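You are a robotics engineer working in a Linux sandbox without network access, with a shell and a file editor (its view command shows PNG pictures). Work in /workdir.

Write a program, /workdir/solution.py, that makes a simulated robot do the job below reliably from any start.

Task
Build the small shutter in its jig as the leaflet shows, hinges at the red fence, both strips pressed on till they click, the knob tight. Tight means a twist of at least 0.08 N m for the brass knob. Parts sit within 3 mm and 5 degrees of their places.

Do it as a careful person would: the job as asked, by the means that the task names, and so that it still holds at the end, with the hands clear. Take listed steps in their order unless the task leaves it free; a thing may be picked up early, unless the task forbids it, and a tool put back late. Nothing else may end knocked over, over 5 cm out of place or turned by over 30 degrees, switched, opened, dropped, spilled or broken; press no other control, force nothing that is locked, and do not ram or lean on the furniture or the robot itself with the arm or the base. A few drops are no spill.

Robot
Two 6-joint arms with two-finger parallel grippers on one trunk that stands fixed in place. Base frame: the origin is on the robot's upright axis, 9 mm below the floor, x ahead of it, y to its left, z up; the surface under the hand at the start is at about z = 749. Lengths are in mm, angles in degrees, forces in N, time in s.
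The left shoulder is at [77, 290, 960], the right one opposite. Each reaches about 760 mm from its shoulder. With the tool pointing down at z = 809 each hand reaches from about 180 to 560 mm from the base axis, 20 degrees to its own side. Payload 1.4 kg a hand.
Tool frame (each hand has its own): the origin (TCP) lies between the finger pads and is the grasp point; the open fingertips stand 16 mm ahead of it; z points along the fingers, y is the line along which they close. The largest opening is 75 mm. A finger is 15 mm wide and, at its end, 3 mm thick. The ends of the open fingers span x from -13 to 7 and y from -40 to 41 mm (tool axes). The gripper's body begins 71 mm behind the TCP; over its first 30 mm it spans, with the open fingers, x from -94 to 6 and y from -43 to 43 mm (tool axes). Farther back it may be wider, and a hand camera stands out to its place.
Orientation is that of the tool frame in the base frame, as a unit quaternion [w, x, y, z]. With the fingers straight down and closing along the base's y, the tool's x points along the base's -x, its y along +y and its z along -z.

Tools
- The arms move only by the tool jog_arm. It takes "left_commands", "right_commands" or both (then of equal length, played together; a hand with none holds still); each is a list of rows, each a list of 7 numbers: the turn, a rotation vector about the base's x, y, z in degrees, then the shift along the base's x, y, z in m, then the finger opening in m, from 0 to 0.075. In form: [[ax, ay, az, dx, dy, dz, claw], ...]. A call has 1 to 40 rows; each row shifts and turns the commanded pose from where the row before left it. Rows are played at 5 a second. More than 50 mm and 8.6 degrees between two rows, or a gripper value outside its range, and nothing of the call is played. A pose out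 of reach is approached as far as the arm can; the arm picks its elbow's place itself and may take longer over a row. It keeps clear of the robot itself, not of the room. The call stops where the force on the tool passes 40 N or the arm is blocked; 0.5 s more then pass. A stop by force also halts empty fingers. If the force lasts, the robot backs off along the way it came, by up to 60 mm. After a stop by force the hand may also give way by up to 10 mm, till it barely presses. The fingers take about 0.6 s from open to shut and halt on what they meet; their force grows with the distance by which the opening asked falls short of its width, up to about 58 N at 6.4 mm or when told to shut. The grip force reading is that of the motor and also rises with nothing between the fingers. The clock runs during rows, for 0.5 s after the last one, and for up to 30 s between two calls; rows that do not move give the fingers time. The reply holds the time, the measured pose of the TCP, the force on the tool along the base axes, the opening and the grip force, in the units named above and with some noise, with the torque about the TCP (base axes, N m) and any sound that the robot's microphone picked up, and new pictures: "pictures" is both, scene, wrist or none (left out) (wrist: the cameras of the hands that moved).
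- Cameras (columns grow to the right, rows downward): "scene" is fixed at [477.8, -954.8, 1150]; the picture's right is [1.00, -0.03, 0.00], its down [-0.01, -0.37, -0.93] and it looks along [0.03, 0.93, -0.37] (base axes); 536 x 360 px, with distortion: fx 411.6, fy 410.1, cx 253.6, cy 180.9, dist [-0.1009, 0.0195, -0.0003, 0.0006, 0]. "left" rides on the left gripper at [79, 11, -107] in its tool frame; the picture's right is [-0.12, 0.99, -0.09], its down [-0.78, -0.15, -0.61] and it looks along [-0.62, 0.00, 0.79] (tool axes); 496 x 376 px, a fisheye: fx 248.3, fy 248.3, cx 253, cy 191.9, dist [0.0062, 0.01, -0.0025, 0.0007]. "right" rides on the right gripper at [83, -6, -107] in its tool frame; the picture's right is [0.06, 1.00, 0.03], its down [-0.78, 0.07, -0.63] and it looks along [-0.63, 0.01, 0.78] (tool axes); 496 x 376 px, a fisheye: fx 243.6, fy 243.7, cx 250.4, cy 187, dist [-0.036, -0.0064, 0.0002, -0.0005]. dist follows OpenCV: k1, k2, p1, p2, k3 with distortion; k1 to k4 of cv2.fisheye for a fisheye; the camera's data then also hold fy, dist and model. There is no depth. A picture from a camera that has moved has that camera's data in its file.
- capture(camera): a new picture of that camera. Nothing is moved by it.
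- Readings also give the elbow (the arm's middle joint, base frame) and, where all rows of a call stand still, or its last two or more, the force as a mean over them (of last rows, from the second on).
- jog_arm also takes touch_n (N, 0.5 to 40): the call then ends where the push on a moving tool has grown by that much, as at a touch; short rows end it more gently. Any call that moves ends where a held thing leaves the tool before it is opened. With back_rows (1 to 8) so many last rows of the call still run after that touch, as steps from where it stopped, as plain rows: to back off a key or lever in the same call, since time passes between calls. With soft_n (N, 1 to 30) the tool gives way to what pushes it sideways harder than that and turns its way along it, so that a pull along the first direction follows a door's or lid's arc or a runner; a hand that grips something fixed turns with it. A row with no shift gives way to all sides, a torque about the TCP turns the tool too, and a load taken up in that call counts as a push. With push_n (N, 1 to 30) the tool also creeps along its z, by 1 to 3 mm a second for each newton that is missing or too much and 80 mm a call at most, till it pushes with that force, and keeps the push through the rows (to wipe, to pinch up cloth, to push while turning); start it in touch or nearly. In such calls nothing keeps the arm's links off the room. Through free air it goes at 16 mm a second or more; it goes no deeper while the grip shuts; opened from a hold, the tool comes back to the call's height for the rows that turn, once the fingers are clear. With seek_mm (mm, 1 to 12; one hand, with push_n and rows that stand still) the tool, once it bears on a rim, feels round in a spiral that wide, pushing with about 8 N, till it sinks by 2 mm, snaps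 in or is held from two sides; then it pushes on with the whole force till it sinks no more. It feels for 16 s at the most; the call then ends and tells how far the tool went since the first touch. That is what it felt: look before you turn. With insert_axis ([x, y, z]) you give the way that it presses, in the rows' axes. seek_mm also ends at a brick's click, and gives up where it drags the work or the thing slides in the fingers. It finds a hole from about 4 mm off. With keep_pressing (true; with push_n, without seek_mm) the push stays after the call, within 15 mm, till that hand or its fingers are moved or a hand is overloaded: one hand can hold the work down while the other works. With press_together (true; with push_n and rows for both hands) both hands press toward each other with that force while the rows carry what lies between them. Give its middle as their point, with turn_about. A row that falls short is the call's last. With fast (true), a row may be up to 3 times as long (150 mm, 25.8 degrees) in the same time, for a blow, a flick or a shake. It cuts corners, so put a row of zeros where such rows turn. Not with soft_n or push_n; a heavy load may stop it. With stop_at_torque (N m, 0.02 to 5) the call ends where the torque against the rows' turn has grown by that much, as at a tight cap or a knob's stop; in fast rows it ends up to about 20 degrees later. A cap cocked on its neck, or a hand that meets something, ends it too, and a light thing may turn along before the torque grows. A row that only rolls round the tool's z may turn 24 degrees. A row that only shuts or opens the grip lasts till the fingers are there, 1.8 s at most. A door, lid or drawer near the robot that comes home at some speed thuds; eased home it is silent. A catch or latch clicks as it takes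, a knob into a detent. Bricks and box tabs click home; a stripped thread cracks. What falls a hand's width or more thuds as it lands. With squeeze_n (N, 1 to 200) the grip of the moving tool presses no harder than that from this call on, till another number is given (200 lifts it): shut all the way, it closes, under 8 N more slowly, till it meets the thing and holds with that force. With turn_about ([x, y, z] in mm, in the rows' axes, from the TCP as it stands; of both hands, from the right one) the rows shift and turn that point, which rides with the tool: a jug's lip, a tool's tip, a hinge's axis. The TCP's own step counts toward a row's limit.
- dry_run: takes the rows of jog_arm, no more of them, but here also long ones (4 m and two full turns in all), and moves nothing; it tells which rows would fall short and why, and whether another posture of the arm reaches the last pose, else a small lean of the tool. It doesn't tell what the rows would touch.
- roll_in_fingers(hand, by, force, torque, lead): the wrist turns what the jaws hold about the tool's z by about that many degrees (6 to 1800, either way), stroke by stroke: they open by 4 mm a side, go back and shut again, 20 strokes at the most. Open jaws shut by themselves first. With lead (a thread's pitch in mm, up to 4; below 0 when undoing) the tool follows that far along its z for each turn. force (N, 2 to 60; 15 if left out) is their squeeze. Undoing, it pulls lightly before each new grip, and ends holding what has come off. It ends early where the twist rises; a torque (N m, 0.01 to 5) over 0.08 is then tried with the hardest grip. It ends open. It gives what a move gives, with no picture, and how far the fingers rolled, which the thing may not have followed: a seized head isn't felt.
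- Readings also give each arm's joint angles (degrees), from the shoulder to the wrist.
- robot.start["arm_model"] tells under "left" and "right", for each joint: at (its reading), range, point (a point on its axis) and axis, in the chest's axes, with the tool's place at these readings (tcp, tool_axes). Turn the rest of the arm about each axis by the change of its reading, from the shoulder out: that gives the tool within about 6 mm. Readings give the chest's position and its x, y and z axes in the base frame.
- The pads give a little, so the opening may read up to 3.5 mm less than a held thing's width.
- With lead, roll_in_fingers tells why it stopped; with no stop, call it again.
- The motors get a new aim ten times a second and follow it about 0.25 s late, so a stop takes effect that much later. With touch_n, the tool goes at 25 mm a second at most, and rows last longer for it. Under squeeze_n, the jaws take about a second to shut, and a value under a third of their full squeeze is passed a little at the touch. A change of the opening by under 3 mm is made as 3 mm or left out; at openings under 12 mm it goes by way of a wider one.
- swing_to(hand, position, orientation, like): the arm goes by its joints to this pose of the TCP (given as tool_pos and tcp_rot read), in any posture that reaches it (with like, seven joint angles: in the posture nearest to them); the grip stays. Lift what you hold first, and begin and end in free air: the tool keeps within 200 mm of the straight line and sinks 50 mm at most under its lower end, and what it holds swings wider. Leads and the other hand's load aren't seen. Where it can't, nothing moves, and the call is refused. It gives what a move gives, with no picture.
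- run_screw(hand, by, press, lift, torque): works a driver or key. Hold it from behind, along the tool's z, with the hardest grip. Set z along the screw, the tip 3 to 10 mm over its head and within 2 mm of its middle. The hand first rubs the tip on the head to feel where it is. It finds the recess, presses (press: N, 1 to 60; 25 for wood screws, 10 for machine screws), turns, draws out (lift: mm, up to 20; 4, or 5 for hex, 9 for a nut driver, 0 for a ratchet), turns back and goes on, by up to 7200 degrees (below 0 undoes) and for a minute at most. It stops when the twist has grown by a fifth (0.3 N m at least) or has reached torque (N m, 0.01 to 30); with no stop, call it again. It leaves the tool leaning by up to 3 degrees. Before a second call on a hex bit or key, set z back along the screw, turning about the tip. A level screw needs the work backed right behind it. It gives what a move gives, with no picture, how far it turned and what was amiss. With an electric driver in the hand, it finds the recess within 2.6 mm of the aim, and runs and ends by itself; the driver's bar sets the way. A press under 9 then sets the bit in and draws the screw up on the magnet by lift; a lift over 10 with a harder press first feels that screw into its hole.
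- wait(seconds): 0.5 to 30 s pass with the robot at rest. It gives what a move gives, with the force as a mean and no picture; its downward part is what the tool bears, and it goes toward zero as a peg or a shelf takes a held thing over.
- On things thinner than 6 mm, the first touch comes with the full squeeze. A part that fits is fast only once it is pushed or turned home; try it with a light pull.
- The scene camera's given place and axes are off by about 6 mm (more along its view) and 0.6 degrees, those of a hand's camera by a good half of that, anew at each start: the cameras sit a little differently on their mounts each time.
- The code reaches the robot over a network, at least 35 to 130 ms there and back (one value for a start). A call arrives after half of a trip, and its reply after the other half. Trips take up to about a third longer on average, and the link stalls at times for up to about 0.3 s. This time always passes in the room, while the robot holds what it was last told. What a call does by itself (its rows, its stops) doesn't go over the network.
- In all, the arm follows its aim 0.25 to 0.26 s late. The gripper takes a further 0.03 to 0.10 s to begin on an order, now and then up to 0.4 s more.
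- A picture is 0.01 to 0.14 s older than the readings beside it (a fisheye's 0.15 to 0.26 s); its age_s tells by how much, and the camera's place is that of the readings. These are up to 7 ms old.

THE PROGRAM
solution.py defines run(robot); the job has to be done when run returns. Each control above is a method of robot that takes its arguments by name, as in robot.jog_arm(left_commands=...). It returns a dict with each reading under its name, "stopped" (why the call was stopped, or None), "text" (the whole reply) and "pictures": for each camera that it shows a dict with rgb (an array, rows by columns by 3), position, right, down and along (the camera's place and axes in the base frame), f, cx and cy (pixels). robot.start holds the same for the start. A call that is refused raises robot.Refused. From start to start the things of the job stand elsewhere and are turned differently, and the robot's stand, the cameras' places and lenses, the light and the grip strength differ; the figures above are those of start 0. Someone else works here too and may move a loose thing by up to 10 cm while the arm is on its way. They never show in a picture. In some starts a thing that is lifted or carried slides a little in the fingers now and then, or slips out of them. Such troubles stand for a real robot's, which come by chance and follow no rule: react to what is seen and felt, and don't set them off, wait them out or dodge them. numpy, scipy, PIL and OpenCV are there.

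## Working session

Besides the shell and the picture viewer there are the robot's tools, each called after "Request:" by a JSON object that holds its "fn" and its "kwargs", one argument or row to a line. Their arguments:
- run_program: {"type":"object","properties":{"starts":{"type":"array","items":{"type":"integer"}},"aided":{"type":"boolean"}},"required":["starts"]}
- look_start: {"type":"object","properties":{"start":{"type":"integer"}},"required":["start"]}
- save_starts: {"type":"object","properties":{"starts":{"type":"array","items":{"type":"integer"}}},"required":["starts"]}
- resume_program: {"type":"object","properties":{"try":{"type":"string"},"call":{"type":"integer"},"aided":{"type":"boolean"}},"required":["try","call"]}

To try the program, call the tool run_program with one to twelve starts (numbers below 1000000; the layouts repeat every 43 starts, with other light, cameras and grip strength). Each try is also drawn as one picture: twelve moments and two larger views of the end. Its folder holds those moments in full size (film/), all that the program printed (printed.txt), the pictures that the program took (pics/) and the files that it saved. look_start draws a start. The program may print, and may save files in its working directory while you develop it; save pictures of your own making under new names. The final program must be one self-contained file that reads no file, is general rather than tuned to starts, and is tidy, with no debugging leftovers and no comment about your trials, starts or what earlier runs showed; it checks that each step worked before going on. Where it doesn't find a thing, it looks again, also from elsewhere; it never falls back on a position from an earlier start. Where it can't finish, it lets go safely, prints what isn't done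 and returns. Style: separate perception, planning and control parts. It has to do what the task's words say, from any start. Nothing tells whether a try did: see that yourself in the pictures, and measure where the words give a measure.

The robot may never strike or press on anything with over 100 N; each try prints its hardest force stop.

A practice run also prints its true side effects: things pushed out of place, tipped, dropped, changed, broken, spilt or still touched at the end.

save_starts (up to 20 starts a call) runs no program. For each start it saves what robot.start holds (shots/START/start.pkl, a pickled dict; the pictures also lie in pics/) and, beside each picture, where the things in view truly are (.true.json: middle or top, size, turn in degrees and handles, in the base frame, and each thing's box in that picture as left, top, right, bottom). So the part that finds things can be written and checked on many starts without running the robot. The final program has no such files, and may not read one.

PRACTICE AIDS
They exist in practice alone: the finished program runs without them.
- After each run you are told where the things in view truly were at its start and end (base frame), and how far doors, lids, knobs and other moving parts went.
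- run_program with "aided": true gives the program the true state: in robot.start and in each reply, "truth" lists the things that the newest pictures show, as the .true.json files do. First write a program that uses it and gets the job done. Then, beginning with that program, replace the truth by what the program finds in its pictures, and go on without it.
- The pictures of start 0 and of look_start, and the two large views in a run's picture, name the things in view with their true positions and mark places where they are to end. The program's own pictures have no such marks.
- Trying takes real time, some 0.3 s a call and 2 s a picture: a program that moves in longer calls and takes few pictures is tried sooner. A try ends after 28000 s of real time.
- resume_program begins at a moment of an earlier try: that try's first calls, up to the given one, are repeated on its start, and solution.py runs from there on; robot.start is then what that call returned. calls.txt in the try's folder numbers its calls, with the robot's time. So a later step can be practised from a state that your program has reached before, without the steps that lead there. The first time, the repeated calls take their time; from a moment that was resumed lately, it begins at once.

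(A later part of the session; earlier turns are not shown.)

```bash
cd /workdir && ls runs/043_start1113/pics | grep png | tr '\n' ' '; rm -f view/o.png; python3 - <<'EOF'
import cv2,glob,numpy as np
F=sorted(glob.glob('/workdir/runs/043_start1113/pics/*.png'))[-6:]
I=[cv2.imread(f) for f in F]
for i,f in zip(I,F): cv2.putText(i,f.split('/')[-1],(4,16),0,.55,(0,255,255),2)
cv2.imwrite('/workdir/view/o.png',np.vstack([np.hstack(I[:3]),np.hstack(I[3:])]))
EOF
echo; awk -F'|' '$1>=228 && $1<=282' runs/043_start1079/trace.txt | grep -v "settle\|fixed\|sight\|moves" | cut -c1-260 | head -32; grep -h "'heard'" runs/04*/trace.txt | sed "s/.*'heard': //" | cut -c1-30 | sort | uniq -c
```

```text
000_left.png 000_right.png 000_scene.png 002_left.png 004_right.png 007_left.png 009_right.png 012_left.png 014_right.png 017_left.png 019_right.png 022_left.png 024_left.png 027_right.png 029_left.png 032_right.png 034_left.png 038_right.png 041_right.png 051_right.png 054_right.png 056_right.png 059_right.png 062_right.png 064_right.png 066_right.png 
228|529 sits slat 2 from the right [59. 57.  6.  6.] [ 0.1  0.  -0.   0.1  0.  -0. ]
228|529 move slat 10.66 False left left False True
235|548 down 0.17 [ 1.5  -0.32  0.67 -0.03  0.26 -0.07]
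236|549 gripped 3.70 4.84 [ 1.54 -0.48  0.7  -0.03  0.27 -0.05]
237|551 move slat 5.44 True left left False True
239|565 !reply jog_arm {'right hand out of reach, approached as far as the arm can': 'row 18 (row 18: the arm would meet the other arm; short by 15.0 mm and 4.0 degrees)'}
239|565 stopped right None {'right hand out of reach, approached as far as the arm can': 'row 18 (row 18: the arm would meet the other arm; short by 15.0 mm and 4.0 degrees)'}
239|565 !trouble the right arm was stopped on its way
239|565 move slat 5.78 True left left False True
242|576 !reply jog_arm {'right hand out of reach, approached as far as the arm can': 'row 18 (row 18: the arm would meet the other arm; short by 15.0 mm and 3.0 degrees)'}
242|576 stopped right None {'right hand out of reach, approached as far as the arm can': 'row 18 (row 18: the arm would meet the other arm; short by 15.0 mm and 3.0 degrees)'}
242|576 !trouble the right arm was stopped on its way
242|576 move slat 6.20 True left left False True
245|587 !reply jog_arm {'right hand out of reach, approached as far as the arm can': 'row 18 (row 18: the arm would meet the other arm; short by 22.0 mm and 5.0 degrees)'}
245|587 stopped right None {'right hand out of reach, approached as far as the arm can': 'row 18 (row 18: the arm would meet the other arm; short by 22.0 mm and 5.0 degrees)'}
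245|587 !trouble the right arm was stopped on its way
245|587 move slat 65.91 True left right True True
255|616 taken 3.70 [ 0.    0.48  0.34  0.14  0.23 -0.15]
258|627 move slat 13.39 True right left True True
266|645 taken 3.70 [ 0.07  0.35 -0.48 -0.08 -0.32 -0.03]
269|654 move slat 6.03 True left left False True
272|669 !reply jog_arm {'right hand out of reach, approached as far as the arm can': 'row 17 (row 17: the arm would meet the other arm; short by 11.0 mm and 2.0 degrees)'}
272|669 stopped right None {'right hand out of reach, approached as far as the arm can': 'row 17 (row 17: the arm would meet the other arm; short by 11.0 mm and 2.0 degrees)'}
272|669 !trouble the right arm was stopped on its way
272|669 move slat 6.09 True left left False True
275|680 !reply jog_arm {'right hand out of reach, approached as far as the arm can': 'row 17 (row 17: the arm would meet the other arm; short by 3.0 mm and 1.0 degrees)'}
275|680 stopped right None {'right hand out of reach, approached as far as the arm can': 'row 17 (row 17: the arm would meet the other arm; short by 3.0 mm and 1.0 degrees)'}
275|680 !trouble the right arm was stopped on its way
275|680 move slat 6.72 True left left False True
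278|690 !reply jog_arm {'right hand out of reach, approached as far as the arm can': 'row 17 (row 17: the arm would meet the other arm; short by 3.0 mm and 1.0 degrees)'}
278|690 stopped right None {'right hand out of reach, approached as far as the arm can': 'row 17 (row 17: the arm would meet the other arm; short by 3.0 mm and 1.0 degrees)'}
278|690 !trouble the right arm was stopped on its way
      1 'pop', 'stopped in row 7 (left
      1 'pop'}
      1 'snap', 'stops so far': '1, th
     66 'snap'}
      1 'thud'}
```

View /workdir/view/o.png

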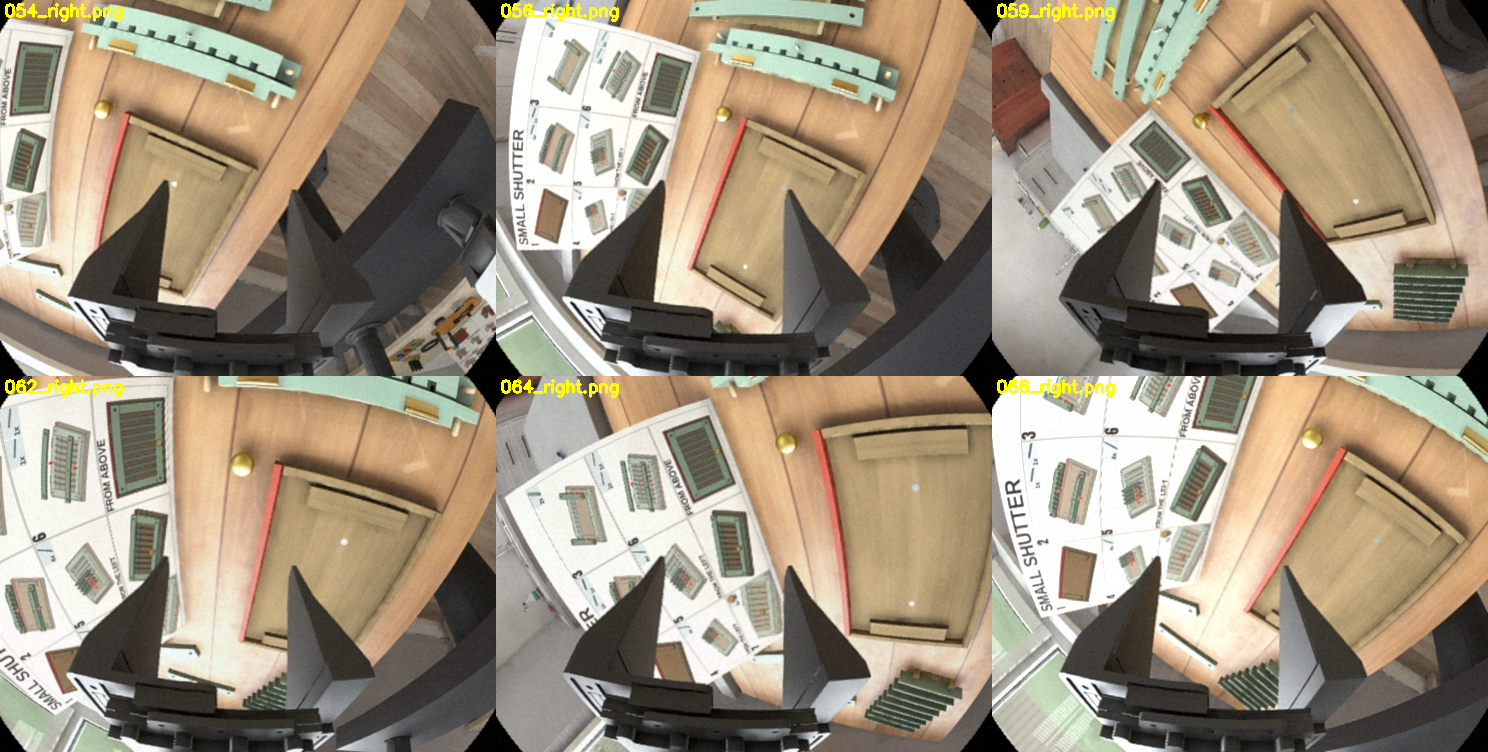

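```bash
cd /workdir && wc -l src/*.py && cat src/f_control.py
```

```text
   373 src/a_geometry.py
   524 src/b_perception.py
   450 src/c_finder.py
   165 src/d_planning.py
   531 src/e_transfer.py
   168 src/f_control.py
   149 src/g_survey.py
   367 src/h_handling.py
   154 src/i_job.py
  2881 total


# ======================================================================================================================
# Control: moving soft arms with sticky joints
# ======================================================================================================================

LAG = np.array([0.3, 0.85, 0.5, 0.25, 0.38, 0.36])
SHAKE = LAG * [1, 1, -1, 1, 1, 1]
STIFFNESS = np.radians([80, 80, 80, 11, 11, 11])
FULL_SQUEEZE = 200
FADING = np.linspace(1.8, 0.6, 8) * (-1) ** np.arange(8)


class Trouble(Exception):
    """A step didn't work out; the job looks again and tries anew."""


class Lost(Trouble):
    """A thing isn't where it was believed to be."""

    def __init__(self, thing):
        super().__init__("the %s isn't where it should be" % thing.kind)
        self.thing = thing


class Arm:
    """Moves one arm. Its aim is the posture that it would come to rest in if its joints had no friction."""

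    def __init__(self, robot, scene, hand):
        self.robot, self.scene, self.hand, self.tool = robot, scene, hand, scene.tools[hand]
        self.aim, self.opening, self.reply, self.heard = self.tool.joints, OPEN, robot.start, ''

    def take(self, reply):
        self.reply = reply
        self.heard += str(reply.get('heard', ''))
        for hand, tool in self.scene.tools.items():
            tool.follow(read_joints(hand, reply), reply[hand + '_finger_gap'])

    def rows(self, postures):
        """Rows for jog_arm that lead through the postures, each with the posture that it ends in."""
        rows, last = [], self.aim
        for joints in postures:
            before, after = forward(self.hand, last), forward(self.hand, joints)
            step = np.r_[to_twist(after @ inv(before))[3:], (after - before)[:3, 3] / 1000]
            parts = int(max(norm(step[:3]) / 8.3, norm(step[3:]) / 0.048)) + 1
            row = [*map(float, step / parts), float(self.opening / 1000)]
            rows += [(row, reached) for reached in np.linspace(last, joints, parts + 1)[1:]]
            last = joints
        return rows

    def play(self, postures, opening=None, **options):
        """Commands the postures one after the other. Tells whether the arm went through them all."""
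        self.opening = self.opening if opening is None else min(opening, OPEN)
        rows = self.rows(postures)
        for first in range(0, len(rows), 40):
            commands, reached = zip(*rows[first:first + 40])
            self.take(self.robot.jog_arm(**{self.hand + '_commands': list(commands)}, **options))
            self.aim = reached[-1]
            if self.reply['stopped'] or any('out of reach' in key for key in self.reply):
                trace('stopped', self.hand, self.reply['stopped'], {k: v for k, v in self.reply.items() if 'reach' in k})
                self.aim = self.tool.joints
                return False
        return True

    def travel(self, route, opening=None):
        """Follows a route through free air and waits till the arm is at rest."""
        if route is None:
            raise Trouble('no free way for the %s arm' % self.hand)
        stops = [self.aim, *route]
        postures = [joints for pair in zip(stops, stops[1:]) for joints in between(self.hand, *pair, 32, 7)]
        if not self.play(postures + postures[-1:] * 2, opening):
            raise Trouble('the %s arm was stopped on its way' % self.hand)
        self.aim = np.clip(self.aim, self.tool.joints - LAG - 1.2, self.tool.joints + LAG + 1.2)

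    def shake(self, goal, opening=None):
        """Moves to a posture and shakes the joints loose there with a fading to and fro."""
        shaken = [goal + SHAKE * share for share in FADING]
        if not self.play(between(self.hand, self.aim, goal, 12, 5) + shaken + [goal], opening):
            raise Trouble('the %s arm met something' % self.hand)

    def settle(self, pose, sideways=1.0, upward=3.0, opening=None):
        """Brings the tool to a pose in free air, within the tolerances if it can, and learns from what it misses by."""
        goal = self.reaching(pose)
        wanted = forward(self.hand, goal)
        for gain in (0.45, 0.35, 0.3, 0.3):
            self.shake(goal, opening)
            self.aim = goal + gain * (self.tool.joints - goal)
            reached = forward(self.hand, self.tool.joints)
            off, turned = (reached - wanted)[:3, 3], to_twist(reached @ inv(wanted))[5]
            trace('settle', self.hand, goal[2].round(), off, turned)
            if norm([*off[:2], 2 * turned]) < sideways and abs(off[2]) < upward:
                return

    def reaching(self, pose, slack=2.5):
        joints = self.tool.joints_for(pose)
        if joint_room(joints) < -slack:
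            raise Trouble('out of reach of the %s arm' % self.hand)
        return joints

    def strain(self, joints, force):
        """How far past a posture the joints have to be told to go for the fingertips to press with a force in N."""
        frames = joint_frames(self.hand, joints)
        rates = (adjoint(shift(*-apply(frames[6], [0, 0, FINGERTIP]))) @ joint_twists(frames))[:3]
        return np.degrees(rates.T @ force) / 1000 / STIFFNESS

    def glide(self, *poses, stride=3.0, force=(0, 0, 0)):
        """Moves the tool straight through the poses, its joints kept loose and commanded ahead of their lag."""
        postures, last = [], self.tool.joints
        for start, pose in zip((self.tool.pose, *poses), poses):
            way, goal = to_twist(inv(start) @ pose), self.reaching(pose)
            count = int(max(norm(way[:3]), 2 * norm(way[3:])) / stride) + 2
            ahead, last = LAG * np.clip((goal - last) / 0.25, -1, 1), goal
            postures += [self.reaching(start @ from_twist(way * share), 6) + 0.5 * ahead
                         for share in np.sin(np.linspace(0, np.pi / 2, count + 1)[1:]) ** 2]
        postures = [joints + 0.7 * SHAKE * (-1) ** k for k, joints in enumerate(postures + [last + 0.3 * ahead] * 2)]
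        return self.play([joints + self.strain(joints, force) for joints in postures + [last]])

    def bear(self, joints, forces):
        """Presses at a posture with one force after the other, the joints kept loose. Gives the tool's place."""
        ahead = LAG * np.clip(self.strain(joints, [0, 0, -10]), -1, 1) * [0, 1, 1, 0, 0, 0]
        shakes = np.outer([*(-1) ** np.arange(len(forces) - 1), 0], SHAKE)
        self.play([joints + (ahead + shake) / 2 + self.strain(joints, force) for shake, force in zip(shakes, forces)])
        return self.tool.pose[:3, 3]

    def feel_in(self, pose, rows=74):
        """Bears down lightly at a pose while a growing sideways force goes round, so that a peg finds its hole.

        Tells whether the tool is then held from both sides.
        """
        joints, down = self.reaching(pose), np.array([0, 0, -3.0])
        across = 2.4 * turn('z', joints[0])[:3, 1]
        around = turn('z', 57 * np.arange(-rows, 0))[:, :3, :3] @ np.linspace(across / 8 + 0.4 * down, across + down, rows)[..., None]
        ends = self.bear(joints, [*around[..., 0], *[down + across] * 6]), self.bear(joints, [down, *[down - across] * 6])
        middle = self.bear(joints, [down] * 5)
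        trace('felt', joints[2].round(), norm(np.subtract(*ends)[:2]), *[end - pose[:3, 3] for end in (*ends, middle)])
        return norm(np.subtract(*ends)[:2]) < 10 and norm((middle - pose[:3, 3])[:2]) < 7

    def rise(self, height, up=(0, 0, 1)):
        """Lifts the tool, and also draws it inward where the arm is too short for that."""
        inward = unit((SHOULDER[self.hand] - self.tool.pose[:3, 3]) * [1, 1, 0])
        for pose in shift(*np.outer(inward, [0, 10, 25, 50, -15])) @ shift(*np.multiply(up, height)) @ self.tool.pose:
            if joint_room(self.tool.joints_for(pose)) > min(joint_room(self.tool.joints) - 1, 0):
                return self.glide(pose, stride=8)

    def push(self, force, rows=4):
        """Leans on what the hand or its load touches with a force in N, and lets up again. Gives the force read."""
        rest = self.tool.joints
        strain, rising = self.strain(rest, force), np.linspace(0, 1, int(norm(force) / 3) + 2)[1:]
        self.play([rest + strain * share for share in rising] + [rest + strain + SHAKE * (-1) ** k for k in range(rows)]
                  + [rest + strain])
        felt = np.array(self.reply[self.hand + '_contact_force'])
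        trace('pushed', force, felt, self.tool.joints - rest)
        self.play(list(np.linspace(self.aim, self.tool.joints, len(rising) // 2 + 2)[1:]))
        return felt

    def twist(self, poses):
        """Turns what the hand holds through the poses, bearing down lightly. Gives the torque read against the turn."""
        self.play([joints + self.strain(joints, [0, 0, -2]) for joints in map(self.reaching, poses)])
        return self.reply[self.hand + '_wrist_torque'][2]

    def grip(self, opening, squeeze=FULL_SQUEEZE):
        self.play([self.aim] * (2 if squeeze == FULL_SQUEEZE else 5), opening, squeeze_n=squeeze)
        return self.tool.gap

    def look(self):
        tools = self.scene.tools.items()
        return View(self.hand, self.robot.capture(camera=self.hand)['pictures'][self.hand],
                    {hand: tool.joints for hand, tool in tools}, {hand: tool.gap for hand, tool in tools})
```

```bash
cd /workdir && cat src/h_handling.py
```

```text
LYING, PUSHED, TUGGED = [1.0, 1.0, 0.15, 0.1, 0.05, 0.4], [7, 7, 0.15, 0.1, 0.05, 3], [0.7, 2, 0, 0, 0, 0.4]
STEADY, SLIPPED = [0.15, 0.03, 0.15, 0.1, 0.15, 0.03], [4, 0.03, 3, 0.3, 4, 0.03]
SEATED, ASKEW = [0.4, 0.3, 0.2, 0.3, 0.1, 0.1], [3, 3, 5, 5, 3, 2]


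def clicked(arm):
    return 'snap' in arm.heard or 'click' in arm.heard


class Watch:
    """Looks at the thing being handled."""

    def __init__(self, scene, arms, survey):
        self.scene, self.arms, self.survey, self.places = scene, arms, survey, []

    def post(self, hand, thing, poses, postures=()):
        """Brings a hand to a new place from where it sees a thing at the poses, past the other arm in the postures."""
        spine = np.outer([-1, -0.9, -0.5, 0, 0.5, 0.9, 1], [thing.half[0] + 8, 0, 0])
        points = np.vstack([apply(pose, spine) for pose in poses])
        route = self.survey.lookouts[hand].route(points, unlike=self.places, others=postures)
        if route:
            self.arms[hand].travel(route, OPEN)
            self.places.append(self.scene.cameras[hand].pose[:3, 3])
        return [hand] if route else []

    def views(self, hands, but):
        """New views, tied to the jig and to what sits in it."""
        scene, views = self.scene, [self.arms[hand].look() for hand in hands]
        fixed = [thing for thing in scene.known() if thing.parent is scene.jig and thing.kind not in FITTINGS]
        for view in views:
            matches = scene.track(view, [scene.jig] + [thing for thing in fixed if thing is not but])
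            trace('fixed', view.hand, ' '.join('%d/%d' % (m.seen, m.total) for m in matches.values()))
        return views

    def decide(self, views, thing, beliefs):
        """Fits saved beliefs about a thing to the views; keeps the first unless a later one is clearly better."""
        scene, best = self.scene, None
        for belief in beliefs:
            scene.restore(belief)
            was = thing.local
            match = sum((scene.track(view, [thing])[thing] for view in views), Match())
            trace('sight', thing.kind, match.counts.round(), to_twist(inv(was) @ thing.local))
            if not best or match.score > best[0].score + 3 + 0.06 * match.total and match.share > best[0].share + 0.02:
                best = match, scene.save()
        scene.restore(best[1])
        return best[0]

    def sight(self, thing, hands):
        """Looks whether a thing is near where it is believed to be. A held part whose ends aren't seen may have slid."""
        scene, views, beliefs = self.scene, self.views(hands, thing), []
        for spread in (STEADY, SLIPPED) if thing.held else (LYING, PUSHED):
            scene.loosen(thing, spread, thing.parent.pose if thing.held else level_frame(thing.pose))
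            beliefs.append(scene.save())
        match = self.decide(views, thing, beliefs)
        if not (thing.held and match.body and match.ends_amiss):
            return match
        for slid in np.outer(np.arange(10, 0.7 * thing.half[0], 10), (-1, 1)).ravel():
            scene.restore(beliefs[1])
            thing.local = thing.local @ shift(slid)
            beliefs.append(scene.save())
        return self.decide(views, thing, beliefs)

    def sits(self, thing, seat, hands):
        """Looks whether a part that was let go has come to sit in its seat; if it doesn't seem to, also from elsewhere."""
        scene, views, left_at = self.scene, [], inv(self.scene.jig.pose) @ thing.pose
        for hand in (None, hands[-1], hands[0]):
            if hand:
                self.survey.park(OTHER[hand])
            views += self.views(self.post(hand, thing, [seat.pose]) if hand else hands, thing)
            beliefs = []
            for local, spread in ((seat.resting, SEATED), (left_at, ASKEW)):
                scene.put(thing, scene.jig, local, spread)
                beliefs.append(scene.save())
            match = self.decide(views, thing, beliefs)
            trace('!' * bool(hand) + 'sits', seat.name, match.counts.round(), end_offsets(thing, scene.jig.pose @ seat.resting).ravel().round(1))
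            if match.share > 0.45 and seat.holds(thing, thing.pose):
                return True
        if match.share < 0.6:
            raise Lost(thing)
        return False


class Handling:
    """Takes, carries and puts things, with a look before and after each move."""
    TIGHT = 0.15

    def __init__(self, scene, arms, survey):
        self.scene, self.arms, self.survey, self.watch = scene, arms, survey, Watch(scene, arms, survey)

    def hover(self, hand, poses, opening=None):
        """Travels to the first of the tool poses that the arm can take freely, or else to the last.

        At full stretch, the higher of them are taken a little farther in.
        """
        arm, space, poses = self.arms[hand], Space(self.scene, hand), list(poses)
        inward = unit((SHOULDER[hand] - poses[-1][:3, 3]) * [1, 1, 0])
        for pose in poses:
            if not arm.tool.joints_for(pose)[2] > 48:
                pose = shift(*0.25 * inward * (pose - poses[-1])[2, 3]) @ pose
            joints = arm.tool.joints_for(pose)
            if joint_room(joints) > 1 and space.room(joints, opening, 8) >= 8:
                break
        arm.travel(space.route(arm.reaching(pose), opening), opening)

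    def confirm(self, thing, hand):
        match = self.watch.sight(thing, [hand])
        if match.ends_amiss or match.total > 8 and match.share < (0.6 if thing.kind == 'knob' else 0.5):
            raise Lost(thing)

    def feel(self, thing, hold):
        """Checks by the opening of the fingers that they have the thing."""
        gap = self.scene.tools[hold.hand].gap
        if not max(hold.width - 4.5 - 9 * (thing.kind == 'knob'), 1.5) < gap < hold.width + 2.5:
            trace('!gap', gap, hold.width)
            raise Lost(thing)

    def take(self, thing, hold):
        arm, leaning = self.arms[hold.hand], inv(thing.pose) @ hold.pose

        def tool(back=0.0):
            return thing.pose @ shift(*hold.way * back) @ leaning @ hold.grasp

        def short():
            return (inv(thing.pose) @ (arm.tool.pose - tool()))[:3, 3] @ hold.way

        self.survey.park(OTHER[hold.hand])
        self.hover(hold.hand, map(tool, (90, 60, hold.rise)), OPEN)
        self.confirm(thing, hold.hand)
        arm.settle(tool(hold.depth + 14), 2.5, 4, hold.opening)
        self.confirm(thing, hold.hand)
        if thing.kind == 'slat':
            self.scene.loosen(self.scene.all('rack')[0], TUGGED)
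        arm.settle(tool(hold.depth + 9), 1.5)
        arm.glide(tool())
        trace('down', short(), to_twist(inv(tool()) @ arm.tool.pose))
        if 0.7 + 0.15 * hold.depth < abs(short()) < 9:
            arm.settle(tool(), 2.5, 0.7 + 0.15 * hold.depth)
        if short() > 0.6 * hold.depth:
            trace('!short', short())
            raise Lost(thing)
        arm.grip(0)
        trace('gripped', arm.tool.gap, hold.width, to_twist(inv(tool()) @ arm.tool.pose))
        self.feel(thing, hold)
        lift = plan_lift(thing, thing.pose[:3, :3] @ hold.way * hold.rise)
        self.clasp(thing, hold, tool())
        arm.glide(*lift @ arm.tool.pose, stride=8)
        self.feel(thing, hold)

    def clasp(self, thing, hold, aimed):
        """Takes in that the fingers have shut on a thing, which centres it and turns it parallel to the pads."""
        scene, tool = self.scene, self.scene.tools[hold.hand]
        lean = norm(to_twist(inv(hold.tool(thing.pose)) @ aimed)[3:])
        scene.attach(thing, tool)
        thing.local = from_twist(to_twist(inv(tool.pose) @ aimed) * [1, 0, 1, 0, 1, 0]) @ inv(hold.grasp)
        scene.loosen(thing, [0.5, 0.4, 0.5 + lean / 8, 0.3, 0.7, 0.3], tool.pose)
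        scene.loosen(thing, [0, 0, 0, 0.8 + lean / 4, 0, 0])

    def let_go(self, thing, hold, clear=14):
        arm = self.arms[hold.hand]
        arm.grip(hold.opening)
        arm.rise(hold.depth + clear, thing.pose[:3, :3] @ hold.way)

    def pass_on(self, thing, giving, taking):
        giver, taker = self.arms[giving.hand], self.arms[taking.hand]
        self.survey.park(taking.hand)
        self.hover(giving.hand, [giving.tool(giving.pose)])
        giver.settle(giving.tool(giving.pose), 5, 5)
        self.hover(taking.hand, [taking.tool(thing.pose, Meeting.APPROACH)], taking.opening)
        self.feel(thing, giving)
        self.watch.sight(thing, [taking.hand, giving.hand])
        taker.settle(taking.tool(thing.pose, 30), 3)
        taker.glide(taking.tool(thing.pose), stride=5)
        taker.grip(0)
        trace('taken', taker.tool.gap, to_twist(inv(taking.tool(thing.pose)) @ taker.tool.pose))
        if abs(taker.tool.gap + 1 - taking.width) > 2.5:
            self.let_go(thing, taking, 30)
            raise Trouble('the %s was not passed on' % thing.kind)
        self.clasp(thing, taking, taking.tool(thing.pose))
        self.let_go(thing, giving, 30)
        self.scene.loosen(thing, [2, 0, 2, 0, 1.5, 0], taker.tool.pose)
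        self.survey.park(giving.hand)
        self.feel(thing, taking)

    def set_down(self, thing, hold):
        scene, arm = self.scene, self.arms[hold.hand]
        self.survey.park(OTHER[hold.hand])
        self.hover(hold.hand, [hold.tool(hold.pose, back) for back in (50, hold.rise)])
        self.feel(thing, hold)
        self.watch.sight(thing, [hold.hand])
        self.feel(thing, hold)
        arm.settle(shift(z=14) @ hold.pose @ inv(thing.local), 2.5)
        arm.glide(shift(z=-2) @ hold.pose @ inv(thing.local))
        trace('set down', to_twist(inv(hold.pose) @ thing.pose))
        scene.put(thing, scene.table, inv(scene.table.pose) @ hold.pose, np.zeros(6))
        scene.loosen(thing, [3, 3, 0.3, 0.1, 0.1, 1.5], level_frame(thing.pose))
        self.let_go(thing, hold)

    def drag(self, thing, plan):
        """Draws a part nearer with the fingertips hooked over its far edge."""
        arm = self.arms[plan.hand]
        self.survey.park(OTHER[plan.hand])
        self.hover(plan.hand, [shift(z=rise) @ thing.pose @ plan.touch for rise in (80, 50, 30)], 0)
        self.confirm(thing, plan.hand)
        arm.settle(shift(z=18) @ thing.pose @ plan.touch, 3)
        self.confirm(thing, plan.hand)
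        touch, force = thing.pose @ plan.touch, np.array([0, 0, -2.5])
        arm.glide(touch)
        arm.glide(touch, force=force)
        arm.glide(shift(*plan.pull) @ touch, stride=6, force=force + 1.5 * unit(plan.pull))
        trace('!dragged', plan.pull, (arm.tool.pose - touch)[:3, 3], arm.reply[plan.hand + '_contact_force'])
        thing.local = thing.local @ plan.outcome
        arm.rise(45)
        thing.found = False

    def line_up(self, thing, hold, seat, step, eyes):
        """Brings a held part to a pose against its seat."""
        for _ in range(4):
            self.arms[hold.hand].settle(seat.pose @ step @ inv(thing.local), 1.2)
            self.feel(thing, hold)
            self.watch.sight(thing, eyes)
            error = norm(end_offsets(thing, seat.pose @ step) * [1, 1, 0.2]).max()
            trace('lined', error, end_offsets(thing, seat.pose @ step).ravel(), self.scene.spread(thing, self.scene.jig))
            if error < 1.5:
                return
        if error > 3.5:
            raise Trouble('the %s could not be lined up' % seat.name)

    def lower(self, thing, arm, seat, way, eyes):
        """Lowers a part that is lined up into its seat, and tells whether it went in."""
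        def tool(step, deeper=0.0):
            return seat.pose @ shift(z=-deeper) @ step @ inv(thing.local)

        def too_high():
            trace('inserted', end_offsets(thing, seat.pose @ way[-1]).ravel())
            return end_offsets(thing, seat.pose @ way[-1])[:, 2].max()

        if seat.pegged:
            arm.glide(tool(way[0], seat.HOVER + 1))
            if not arm.feel_in(tool(way[0], seat.HOVER + 0.5)):
                return False
        arm.glide(*map(tool, way[1:]))
        for deeper in (2, 5):
            if too_high() > 2:
                arm.shake(arm.reaching(tool(way[-1], deeper)))
        self.watch.sight(thing, eyes)
        trace('in', seat.name, arm.hand, end_offsets(thing, seat.pose @ way[-1]).ravel().round(1))
        return too_high() < (7 if thing.kind == 'knob' else 4.5)

    def insert(self, thing, hold, seat):
        scene, arm, alike = self.scene, self.arms[hold.hand], symmetries(thing.kind)
        lean, turned = divmod(hold.which, len(alike))
        way = seat.way_in(seat.leans[lean])
        scene.relabel(thing, inv(alike[turned]))
        hold.way, arm.heard = np.array([0, 0, 1]), ''
        self.survey.park(OTHER[hold.hand])
        self.hover(hold.hand, [seat.pose @ way[0] @ shift(z=back) @ inv(thing.local) for back in (25, 12, 0)])
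        self.feel(thing, hold)
        lowest = arm.reaching(seat.pose @ way[-1] @ inv(thing.local))
        eyes = self.watch.post(OTHER[hold.hand], thing, [thing.pose, seat.pose], [lowest]) + [hold.hand]
        self.watch.sight(thing, eyes)
        self.line_up(thing, hold, seat, way[0], eyes)
        if not self.lower(thing, arm, seat, way, eyes):
            arm.glide(seat.pose @ way[0] @ inv(thing.local), stride=5)
            scene.loosen(thing, np.multiply(SLIPPED, 0.5), arm.tool.pose)
            raise Trouble("the %s didn't go in" % seat.name)
        scene.attach(thing, scene.table)
        self.let_go(thing, hold)
        self.hover(hold.hand, [shift(z=rise) @ arm.tool.pose for rise in (70, 45, 20, 0)], OPEN)
        if not self.watch.sits(thing, seat, eyes):
            scene.attach(thing, scene.table)
            raise Trouble('the %s sits askew' % seat.name)
        self.accept(thing, seat, 'strip' in seat.kind and clicked(arm))

    def accept(self, thing, seat, fast=False):
        self.scene.attach(thing, self.scene.jig)
        self.scene.constrain(thing, self.scene.jig, seat.resting, SEATED)
        seat.thing, seat.fast = thing, fast

    def press(self, seat, forces, opening=15):
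        """Presses on the middle of a strip, harder and harder, till it clicks."""
        plan = plan_press(self.scene, seat, opening)
        if not plan:
            raise Trouble("the %s can't be reached to press it" % seat.name)
        arm, touch = self.arms[plan[0]], plan[1]
        self.survey.park(OTHER[arm.hand])
        self.hover(arm.hand, [seat.pose @ shift(z=rise) @ touch for rise in (60, 40, 30)], OPEN)
        self.watch.views([arm.hand], None)
        arm.settle(seat.pose @ shift(z=18) @ touch, 2, opening=opening)
        arm.glide(seat.pose @ touch)
        arm.heard = ''
        for force in forces:
            arm.push(np.array([0, 0, -force]))
            seat.fast = clicked(arm)
            if seat.fast:
                break
        trace('!pressed', seat.name, force, seat.fast)
        arm.rise(30)
        if not seat.fast:
            raise Trouble("the %s didn't click" % seat.name)

    def stroke(self, arm, poses, friction, warily):
        """Turns the knob through the poses, in small steps once it is stiff. Gives the twist that it then bears, or 0."""
        stiff = []
        while len(poses) and len(stiff) < 5:
            count = 1 if stiff or warily else 5
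            twist, poses = arm.twist(poses[:count]) - friction, poses[count:]
            if arm.reply['stopped']:
                break
            stiff = stiff + [twist] if twist > self.TIGHT / 2 else []
        trace('stroke', np.round(stiff, 2))
        return np.mean(stiff[-4:]) if len(stiff) > 2 else 0

    def tighten(self, seat, opening=46):
        """Screws the knob down stroke by stroke, till it bears enough twist beyond the friction of the bare wrist.

        The fingers squeeze so lightly that they slip before the thread is harmed, and harder only if they slip too soon.
        """
        hand, stroke = plan_stroke(self.scene, seat, opening)
        if len(stroke) < 5:
            raise Trouble("the knob can't be reached to turn it")
        arm, squeeze, warily = self.arms[hand], 20, False
        self.survey.park(OTHER[hand])
        self.hover(hand, [seat.pose @ shift(z=rise) @ stroke[0] for rise in (60, 40, 25)], OPEN)
        self.watch.views([hand], seat.thing)
        poses = seat.pose @ stroke
        arm.settle(shift(z=20) @ poses[0], 3, opening=opening)
        arm.settle(poses[0], 2, 2)
        friction = np.mean([arm.twist(leg) for leg in np.array_split(poses[1:], 7)])
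        for _ in range(500 // len(poses)):
            arm.travel([arm.reaching(pose) for pose in poses[norm((poses - arm.tool.pose)[:, :3, 0]).argmin()::-1]])
            arm.settle(poses[0], 1.5, 2)
            if abs(arm.grip(0, squeeze) - 2 * seat.thing.half[0]) > 10:
                raise Lost(seat.thing)
            twist = self.stroke(arm, poses[1:], friction, warily)
            tight, warily, squeeze = twist > self.TIGHT, arm.reply['stopped'], min(squeeze + 12 * (twist > 0), 56)
            arm.grip(opening)
            if tight:
                break
        trace('!tightened', hand, len(stroke), _, friction, squeeze, twist)
        arm.rise(25)
        self.hover(hand, [shift(z=rise) @ arm.tool.pose for rise in (40, 20, 0)], OPEN)
        seat.fast = tight
        seat.fast = self.watch.sits(seat.thing, seat, [hand]) and tight
        if not seat.fast:
            raise Trouble("the knob didn't come tight")

    def abandon(self, thing):
        """Lowers a held thing onto whatever is below it and lets go."""
        arm = self.arms[thing.parent.hand]
        space, low = Space(self.scene, arm.hand), arm.tool.pose
        for pose in shift(z=-np.arange(0, 350, 2)) @ low:
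            joints = arm.tool.joints_for(pose)
            if joint_room(joints) < 0 or space.room(joints, enough=1) < 0:
                break
            low = pose
        arm.glide(low, stride=8)
        self.scene.attach(thing, self.scene.table)
        arm.grip(arm.tool.gap + 14)
        arm.rise(50)

    def back_off(self):
        """Lifts each hand that is close to something."""
        for hand, arm in self.arms.items():
            if Space(self.scene, hand).room(arm.tool.joints, enough=12) < 12:
                arm.rise(40)
```

```bash
cd /workdir && cat src/i_job.py src/g_survey.py
```

```text
class Job:
    """Works through the leaflet. After any trouble it goes on from what is then known about the bench."""
    MOVES_PER_PART = 30

    def __init__(self, robot):
        self.robot, self.scene = robot, Scene(robot.start)
        self.arms = {hand: Arm(robot, self.scene, hand) for hand in HANDS}
        self.survey = Survey(self.scene, self.arms, robot.start)
        self.handling = Handling(self.scene, self.arms, self.survey)
        self.steps = leaflet_steps(self.scene)
        self.seats = [seat for step in self.steps for seat in step]
        self.misses = self.misses_at_grasp = self.passes = 0
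        self.fallen, self.presses = [], []

    def build(self):
        self.survey.find_kit()
        for step in self.steps:
            self.misses = 0
            for _ in range(self.MOVES_PER_PART * len(step)):
                if all(seat.done for seat in step):
                    break
                self.attempt(self.advance, step)
            else:
                raise Trouble('too many tries at one step')

    def attempt(self, action, *arguments):
        try:
            action(*arguments)
        except (Trouble, self.robot.Refused) as trouble:
            trace('!trouble', trouble)
            self.misses += 1
            for thing in self.scene.known():
                if thing is getattr(trouble, 'thing', None) or thing.held and thing.parent.gap < 1.5:
                    self.forget(thing)
            for arm in self.arms.values():
                if arm.opening == 0 and all(thing.parent is not arm.tool for thing in self.scene.things):
                    arm.grip(arm.tool.gap + 14)
            self.handling.back_off()

    def forget(self, thing):
        self.fallen += [thing] * thing.held
        self.scene.attach(thing, self.scene.table)
        thing.found = False
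        for seat in self.seats:
            if seat.thing is thing:
                seat.thing, seat.fast = None, False

    def recover(self, thing, step):
        """Finds a thing again. It may have fallen into a seat, and stays there if that is one of this step's."""
        seats = [seat for seat in self.seats if seat.kind == thing.kind and not seat.thing]
        self.survey.search(thing, [thing.pose] + [self.scene.jig.pose @ seat.resting for seat in seats])
        if thing.kind.endswith(('rail', 'slat', 'strip')) and thing.pose[2, 2] < 0:
            self.scene.relabel(thing, turn('x', 180))
        for seat, symmetry in itertools.product(seats, symmetries(thing.kind)):
            if seat in step and seat.holds(thing, thing.pose @ symmetry):
                self.scene.relabel(thing, symmetry)
                return self.handling.accept(thing, seat)

    def in_the_way(self, thing):
        """Whether a loose thing lies in or on the jig."""
        jig = self.scene.jig
        return (np.abs((inv(jig.pose) @ thing.pose)[:2, 3]) < jig.half[:2]).all()

    def advance(self, step):
        """Does the next thing that a step needs."""
        for thing in self.scene.things:
            if not thing.found:
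                return self.recover(thing, step)
        for seat in step:
            if seat.thing and not seat.done:
                return self.handling.tighten(seat) if seat.kind == 'knob' else self.fasten(seat)
        seated = [seat.thing for seat in self.seats]
        pairs = [(thing, seat) for seat in step if not seat.thing
                 for thing in self.scene.all(seat.kind) if thing not in seated]
        knob = self.scene.all('knob')[0], self.seats[-1]
        held = [pair for pair in pairs + [knob] if pair[0].held]
        if knob not in pairs and held in ([], [knob]):
            transfer = Transfer(self.scene, *knob)
            move = (held or self.in_the_way(knob[0]) or not transfer.direct()) and transfer.by_stopover()
            if move:
                return self.make(move)
        regrasp, self.passes = held and self.misses - self.misses_at_grasp == 3, self.passes * bool(held)
        moves = [Transfer(self.scene, *pair, self.misses).best(regrasp, self.passes) for pair in held or pairs]
        trace('moves', [round(m.cost, 1) if m else None for m in moves])
        if any(moves):
            return self.make(min(filter(None, moves), key=lambda move: (not self.in_the_way(move.thing), move.cost)))
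        if held:
            raise Trouble('nowhere to put the %s' % held[0][0].kind)
        drags = [plan_drag(self.scene, thing, hand) for thing in dict(pairs) for hand in HANDS]
        if not any(drags):
            raise Trouble('the %s is out of reach' % pairs[0][0].kind)
        drag = min(filter(None, drags), key=lambda plan: plan.cost)
        return self.handling.drag(drag.thing, drag)

    def fasten(self, seat):
        """Presses a strip on. One that won't click is put on anew, and the other way up if it has had a fall."""
        self.presses.append(seat)
        count = self.presses.count(seat) % 3
        if count:
            return self.handling.press(seat, (14, 19, 24) if count == 1 else (22, 28))
        if seat.thing in self.fallen:
            self.scene.relabel(seat.thing, turn('x', 180))
        seat.thing = None

    def make(self, move):
        trace('move', move.thing.kind, move.cost, move.thing.held, move.take.hand, move.put.hand, bool(move.passing), move.seated)
        if move.passing or not move.thing.held:
            self.misses_at_grasp, self.handling.watch.places = self.misses, []
        if not move.thing.held:
            self.handling.take(move.thing, move.take)
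        elif move.passing:
            self.handling.pass_on(move.thing, *move.passing)
            self.passes += 1
        elif move.seated:
            self.handling.insert(move.thing, move.put, move.seat)
        else:
            self.handling.set_down(move.thing, move.put)

    def inspect(self):
        """Takes a last look at the work. A part that isn't seen in its seat doesn't count."""
        scene, watch = self.scene, self.handling.watch
        things = [seat.thing for seat in self.seats if seat.thing]
        matches = dict.fromkeys(things, Match())
        for hand in HANDS * bool(things):
            if watch.post(hand, scene.jig, [scene.jig.pose @ shift(y=y) for y in (-STILE_Y, STILE_Y)]):
                seen = scene.track(self.arms[hand].look(), [scene.jig] + things)
                matches = {thing: match + seen[thing] for thing, match in matches.items()}
            self.survey.park(hand)
        trace('inspected', ' '.join('%d/%d' % (m.seen, m.total) for m in matches.values()))
        for thing, match in matches.items():
            if match.total > (130 if 'stile' in thing.kind else 30) and match.share < 0.25:
                self.forget(thing)

    def finish(self):
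        """Leaves the hands empty and clear of the work, and tells what isn't done."""
        for thing in self.scene.things:
            if thing.held:
                self.attempt(self.handling.abandon, thing)
        self.attempt(self.inspect)
        for hand in HANDS * 2:
            self.attempt(self.survey.park, hand)
        undone = [seat.name for seat in self.seats if not seat.done]
        print('Not done: %s.' % ', '.join(undone) if undone else 'The shutter is built.')


def run(robot):
    job = Job(robot)
    try:
        job.build()
    except (Trouble, robot.Refused) as trouble:
        print('Giving up: %s.' % trouble)
    job.finish()


# ======================================================================================================================
# The job: getting to know the bench, then part after part
# ======================================================================================================================


class Survey:
    """Moves the cameras about till the things that aren't known are found."""

    def __init__(self, scene, arms, start):
        self.scene, self.arms, self.finder = scene, arms, Finder(scene)
        joints = {hand: tool.joints for hand, tool in scene.tools.items()}
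        self.views = [View(hand, start['pictures'][hand], joints, dict.fromkeys(HANDS, OPEN)) for hand in HANDS]
        for view in self.views:
            scene.calibrate_mount(view)
        self.lookouts, self.places = {hand: Lookout(scene, hand) for hand in HANDS}, []

    def look_from(self, hand, route):
        if route:
            self.arms[hand].travel(route, OPEN)
            self.views.append(self.arms[hand].look())
        return bool(route)

    def resume(self):
        """Returns the belief about the arms from older views to the present."""
        self.scene.enter(self.views[-1])

    def park(self, hand):
        """Takes an arm out of the other's way."""
        space, arm = Space(self.scene, hand), self.arms[hand]
        for inward in (-40, -25, -10, 0):
            joints = posture(hand, inward, 270, 970)
            if space.room(joints, enough=40) >= 40 or not inward:
                if np.abs(joints - arm.tool.joints).max() > 3:
                    arm.travel(space.route(joints))
                return

    def first_look(self):
        """Finds the jig from high postures close to the trunk. Till the leaflet is seen, a large one is assumed."""
        scene, leaflet = self.scene, self.scene.all('leaflet')[0]
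        for inward, reach, height in ((0, 300, 985), (28, 320, 985), (15, 240, 985), (30, 260, 960), (12, 350, 965)):
            for hand in sorted(HANDS, key=lambda hand: abs(scene.tools[hand].pose[1, 3])):
                if self.look_from(hand, Space(scene, hand).route(posture(hand, inward, reach, height))):
                    scene.calibrate_mount(self.views[-1])
            if inward:
                prior = scene.save()
                self.finder.jig(self.views, prior)
                if scene.jig.found:
                    self.finder.refit(self.views, prior, 3)
                    scene.put(leaflet, scene.jig, shift(y=190), np.zeros(6))
                    self.finder.leaflet(self.views)
                self.resume()
                if scene.jig.found:
                    return prior
        raise Trouble("the jig wasn't found")

    def cover(self, points, wanted, most):
        """Takes new views, with whichever hand is nearer, till each of the points was seen well enough."""
        seen = np.zeros(len(points))
        for _ in range(most):
            lacking = (wanted - seen).clip(0)
            if lacking.mean() < 0.1 * wanted:
                break
            side = np.average(np.tanh(points[:, 1] / 100), weights=lacking)
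            for hand in HANDS[::1 if side > 0 else -1]:
                lookout = self.lookouts[hand]
                if self.look_from(hand, lookout.route(points, lacking, self.places)):
                    camera = self.scene.cameras[hand].pose
                    seen += lookout.worth(camera[None], points)[0]
                    self.places.append(camera[:3, 3])
                    break

    def bench(self):
        """Points on the part of the bench where the kit is laid out."""
        x, y = np.meshgrid(np.arange(-560, 561, 56.0), np.arange(-130, 300, 52.0))
        return apply(self.scene.jig.pose, np.c_[x.ravel(), y.ravel(), 0 * x.ravel() + 20])

    def around(self, place, reach):
        x, y = np.meshgrid(*[np.linspace(-reach, reach, 7) + middle for middle in place[:2]])
        return apply(self.scene.table.pose, np.c_[x.ravel(), y.ravel(), 0 * x.ravel() + 20])

    def find_kit(self):
        """Looks over the bench, from more and more places, till all of the kit is found."""
        scene, finder = self.scene, self.finder
        prior = self.first_look()

        def missing(*kinds):
            return [thing for thing in scene.all(*kinds) if not thing.found]

        def find_parts(*method):
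            parts = missing('stile', 'strip', 'rail')
            if parts:
                finder.parts(self.views, parts, *method)
            if any(thing.found for thing in parts):
                finder.refit(self.views, prior, 2)

        for attempt, most in enumerate((10, 6, 6, 6)):
            self.cover(self.bench(), 1.3, most)
            middle = apply(scene.jig.pose, [0, 100, 0])
            finder.refit(self.views, prior, 4)
            finder.leaflet(self.views)
            for _ in range(2):
                find_parts(Plan, bar_pattern, 0.6)
            if missing('rack'):
                finder.rack(self.views)
            find_parts(EdgePlan, frame_pattern, 0.7)
            for thing in missing('stile', 'strip', 'rail') * (attempt > 0):
                finder.stray(self.views, thing, middle, 650)
            finder.rest()
            if missing('knob'):
                finder.knob(self.views, middle, 500 if attempt < 2 else 650, may_lie=attempt > 1)
            self.resume()
            trace('!survey', len(self.views), {thing.kind for thing in missing('')})
            if not missing(''):
                return
        raise Trouble("the %s wasn't found" % missing('')[0].kind)

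    def search(self, thing, likely):
        """Looks for a thing, which may be at one of the likely poses, around its last place and then all over the bench.

        Each wide look is followed by a close one at what was most like the thing.
        """
        scene, finder = self.scene, self.finder
        self.views, self.places = [], self.places[-6:]

        def look(points, wanted, most):
            count, middle, thing.found = len(self.views), points.mean(0), False
            self.cover(points, wanted, most)
            if not self.views:
                raise Trouble('no place to look from')
            for view in self.views[count:]:
                scene.track(view, [known for known in scene.known() if known.kind not in FITTINGS[2:]])
            reach = np.abs(points - middle).max() + thing.half[0] + 30
            if thing.kind == 'knob':
                finder.knob(self.views, middle, reach, may_lie=True)
            else:
                finder.stray(self.views, thing, middle, reach, likely)
            self.resume()
            trace('!search', thing.kind, len(self.views), thing.found, thing.pose[:3, 3].round(), thing.pose[2, :3])

        near = self.around(thing.pose[:3, 3], 110 + thing.half[0] / 2)
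        for wide in ((near, 2.5, 4), (near, 2.5, 3), (self.bench(), 1.3, 8)):
            look(*wide)
            if finder.lead is not None:
                look(self.around(finder.lead, 10 + thing.half[0] / 2), 5, 3)
            if thing.found:
                return
        raise Trouble("the %s wasn't found" % thing.kind)
```

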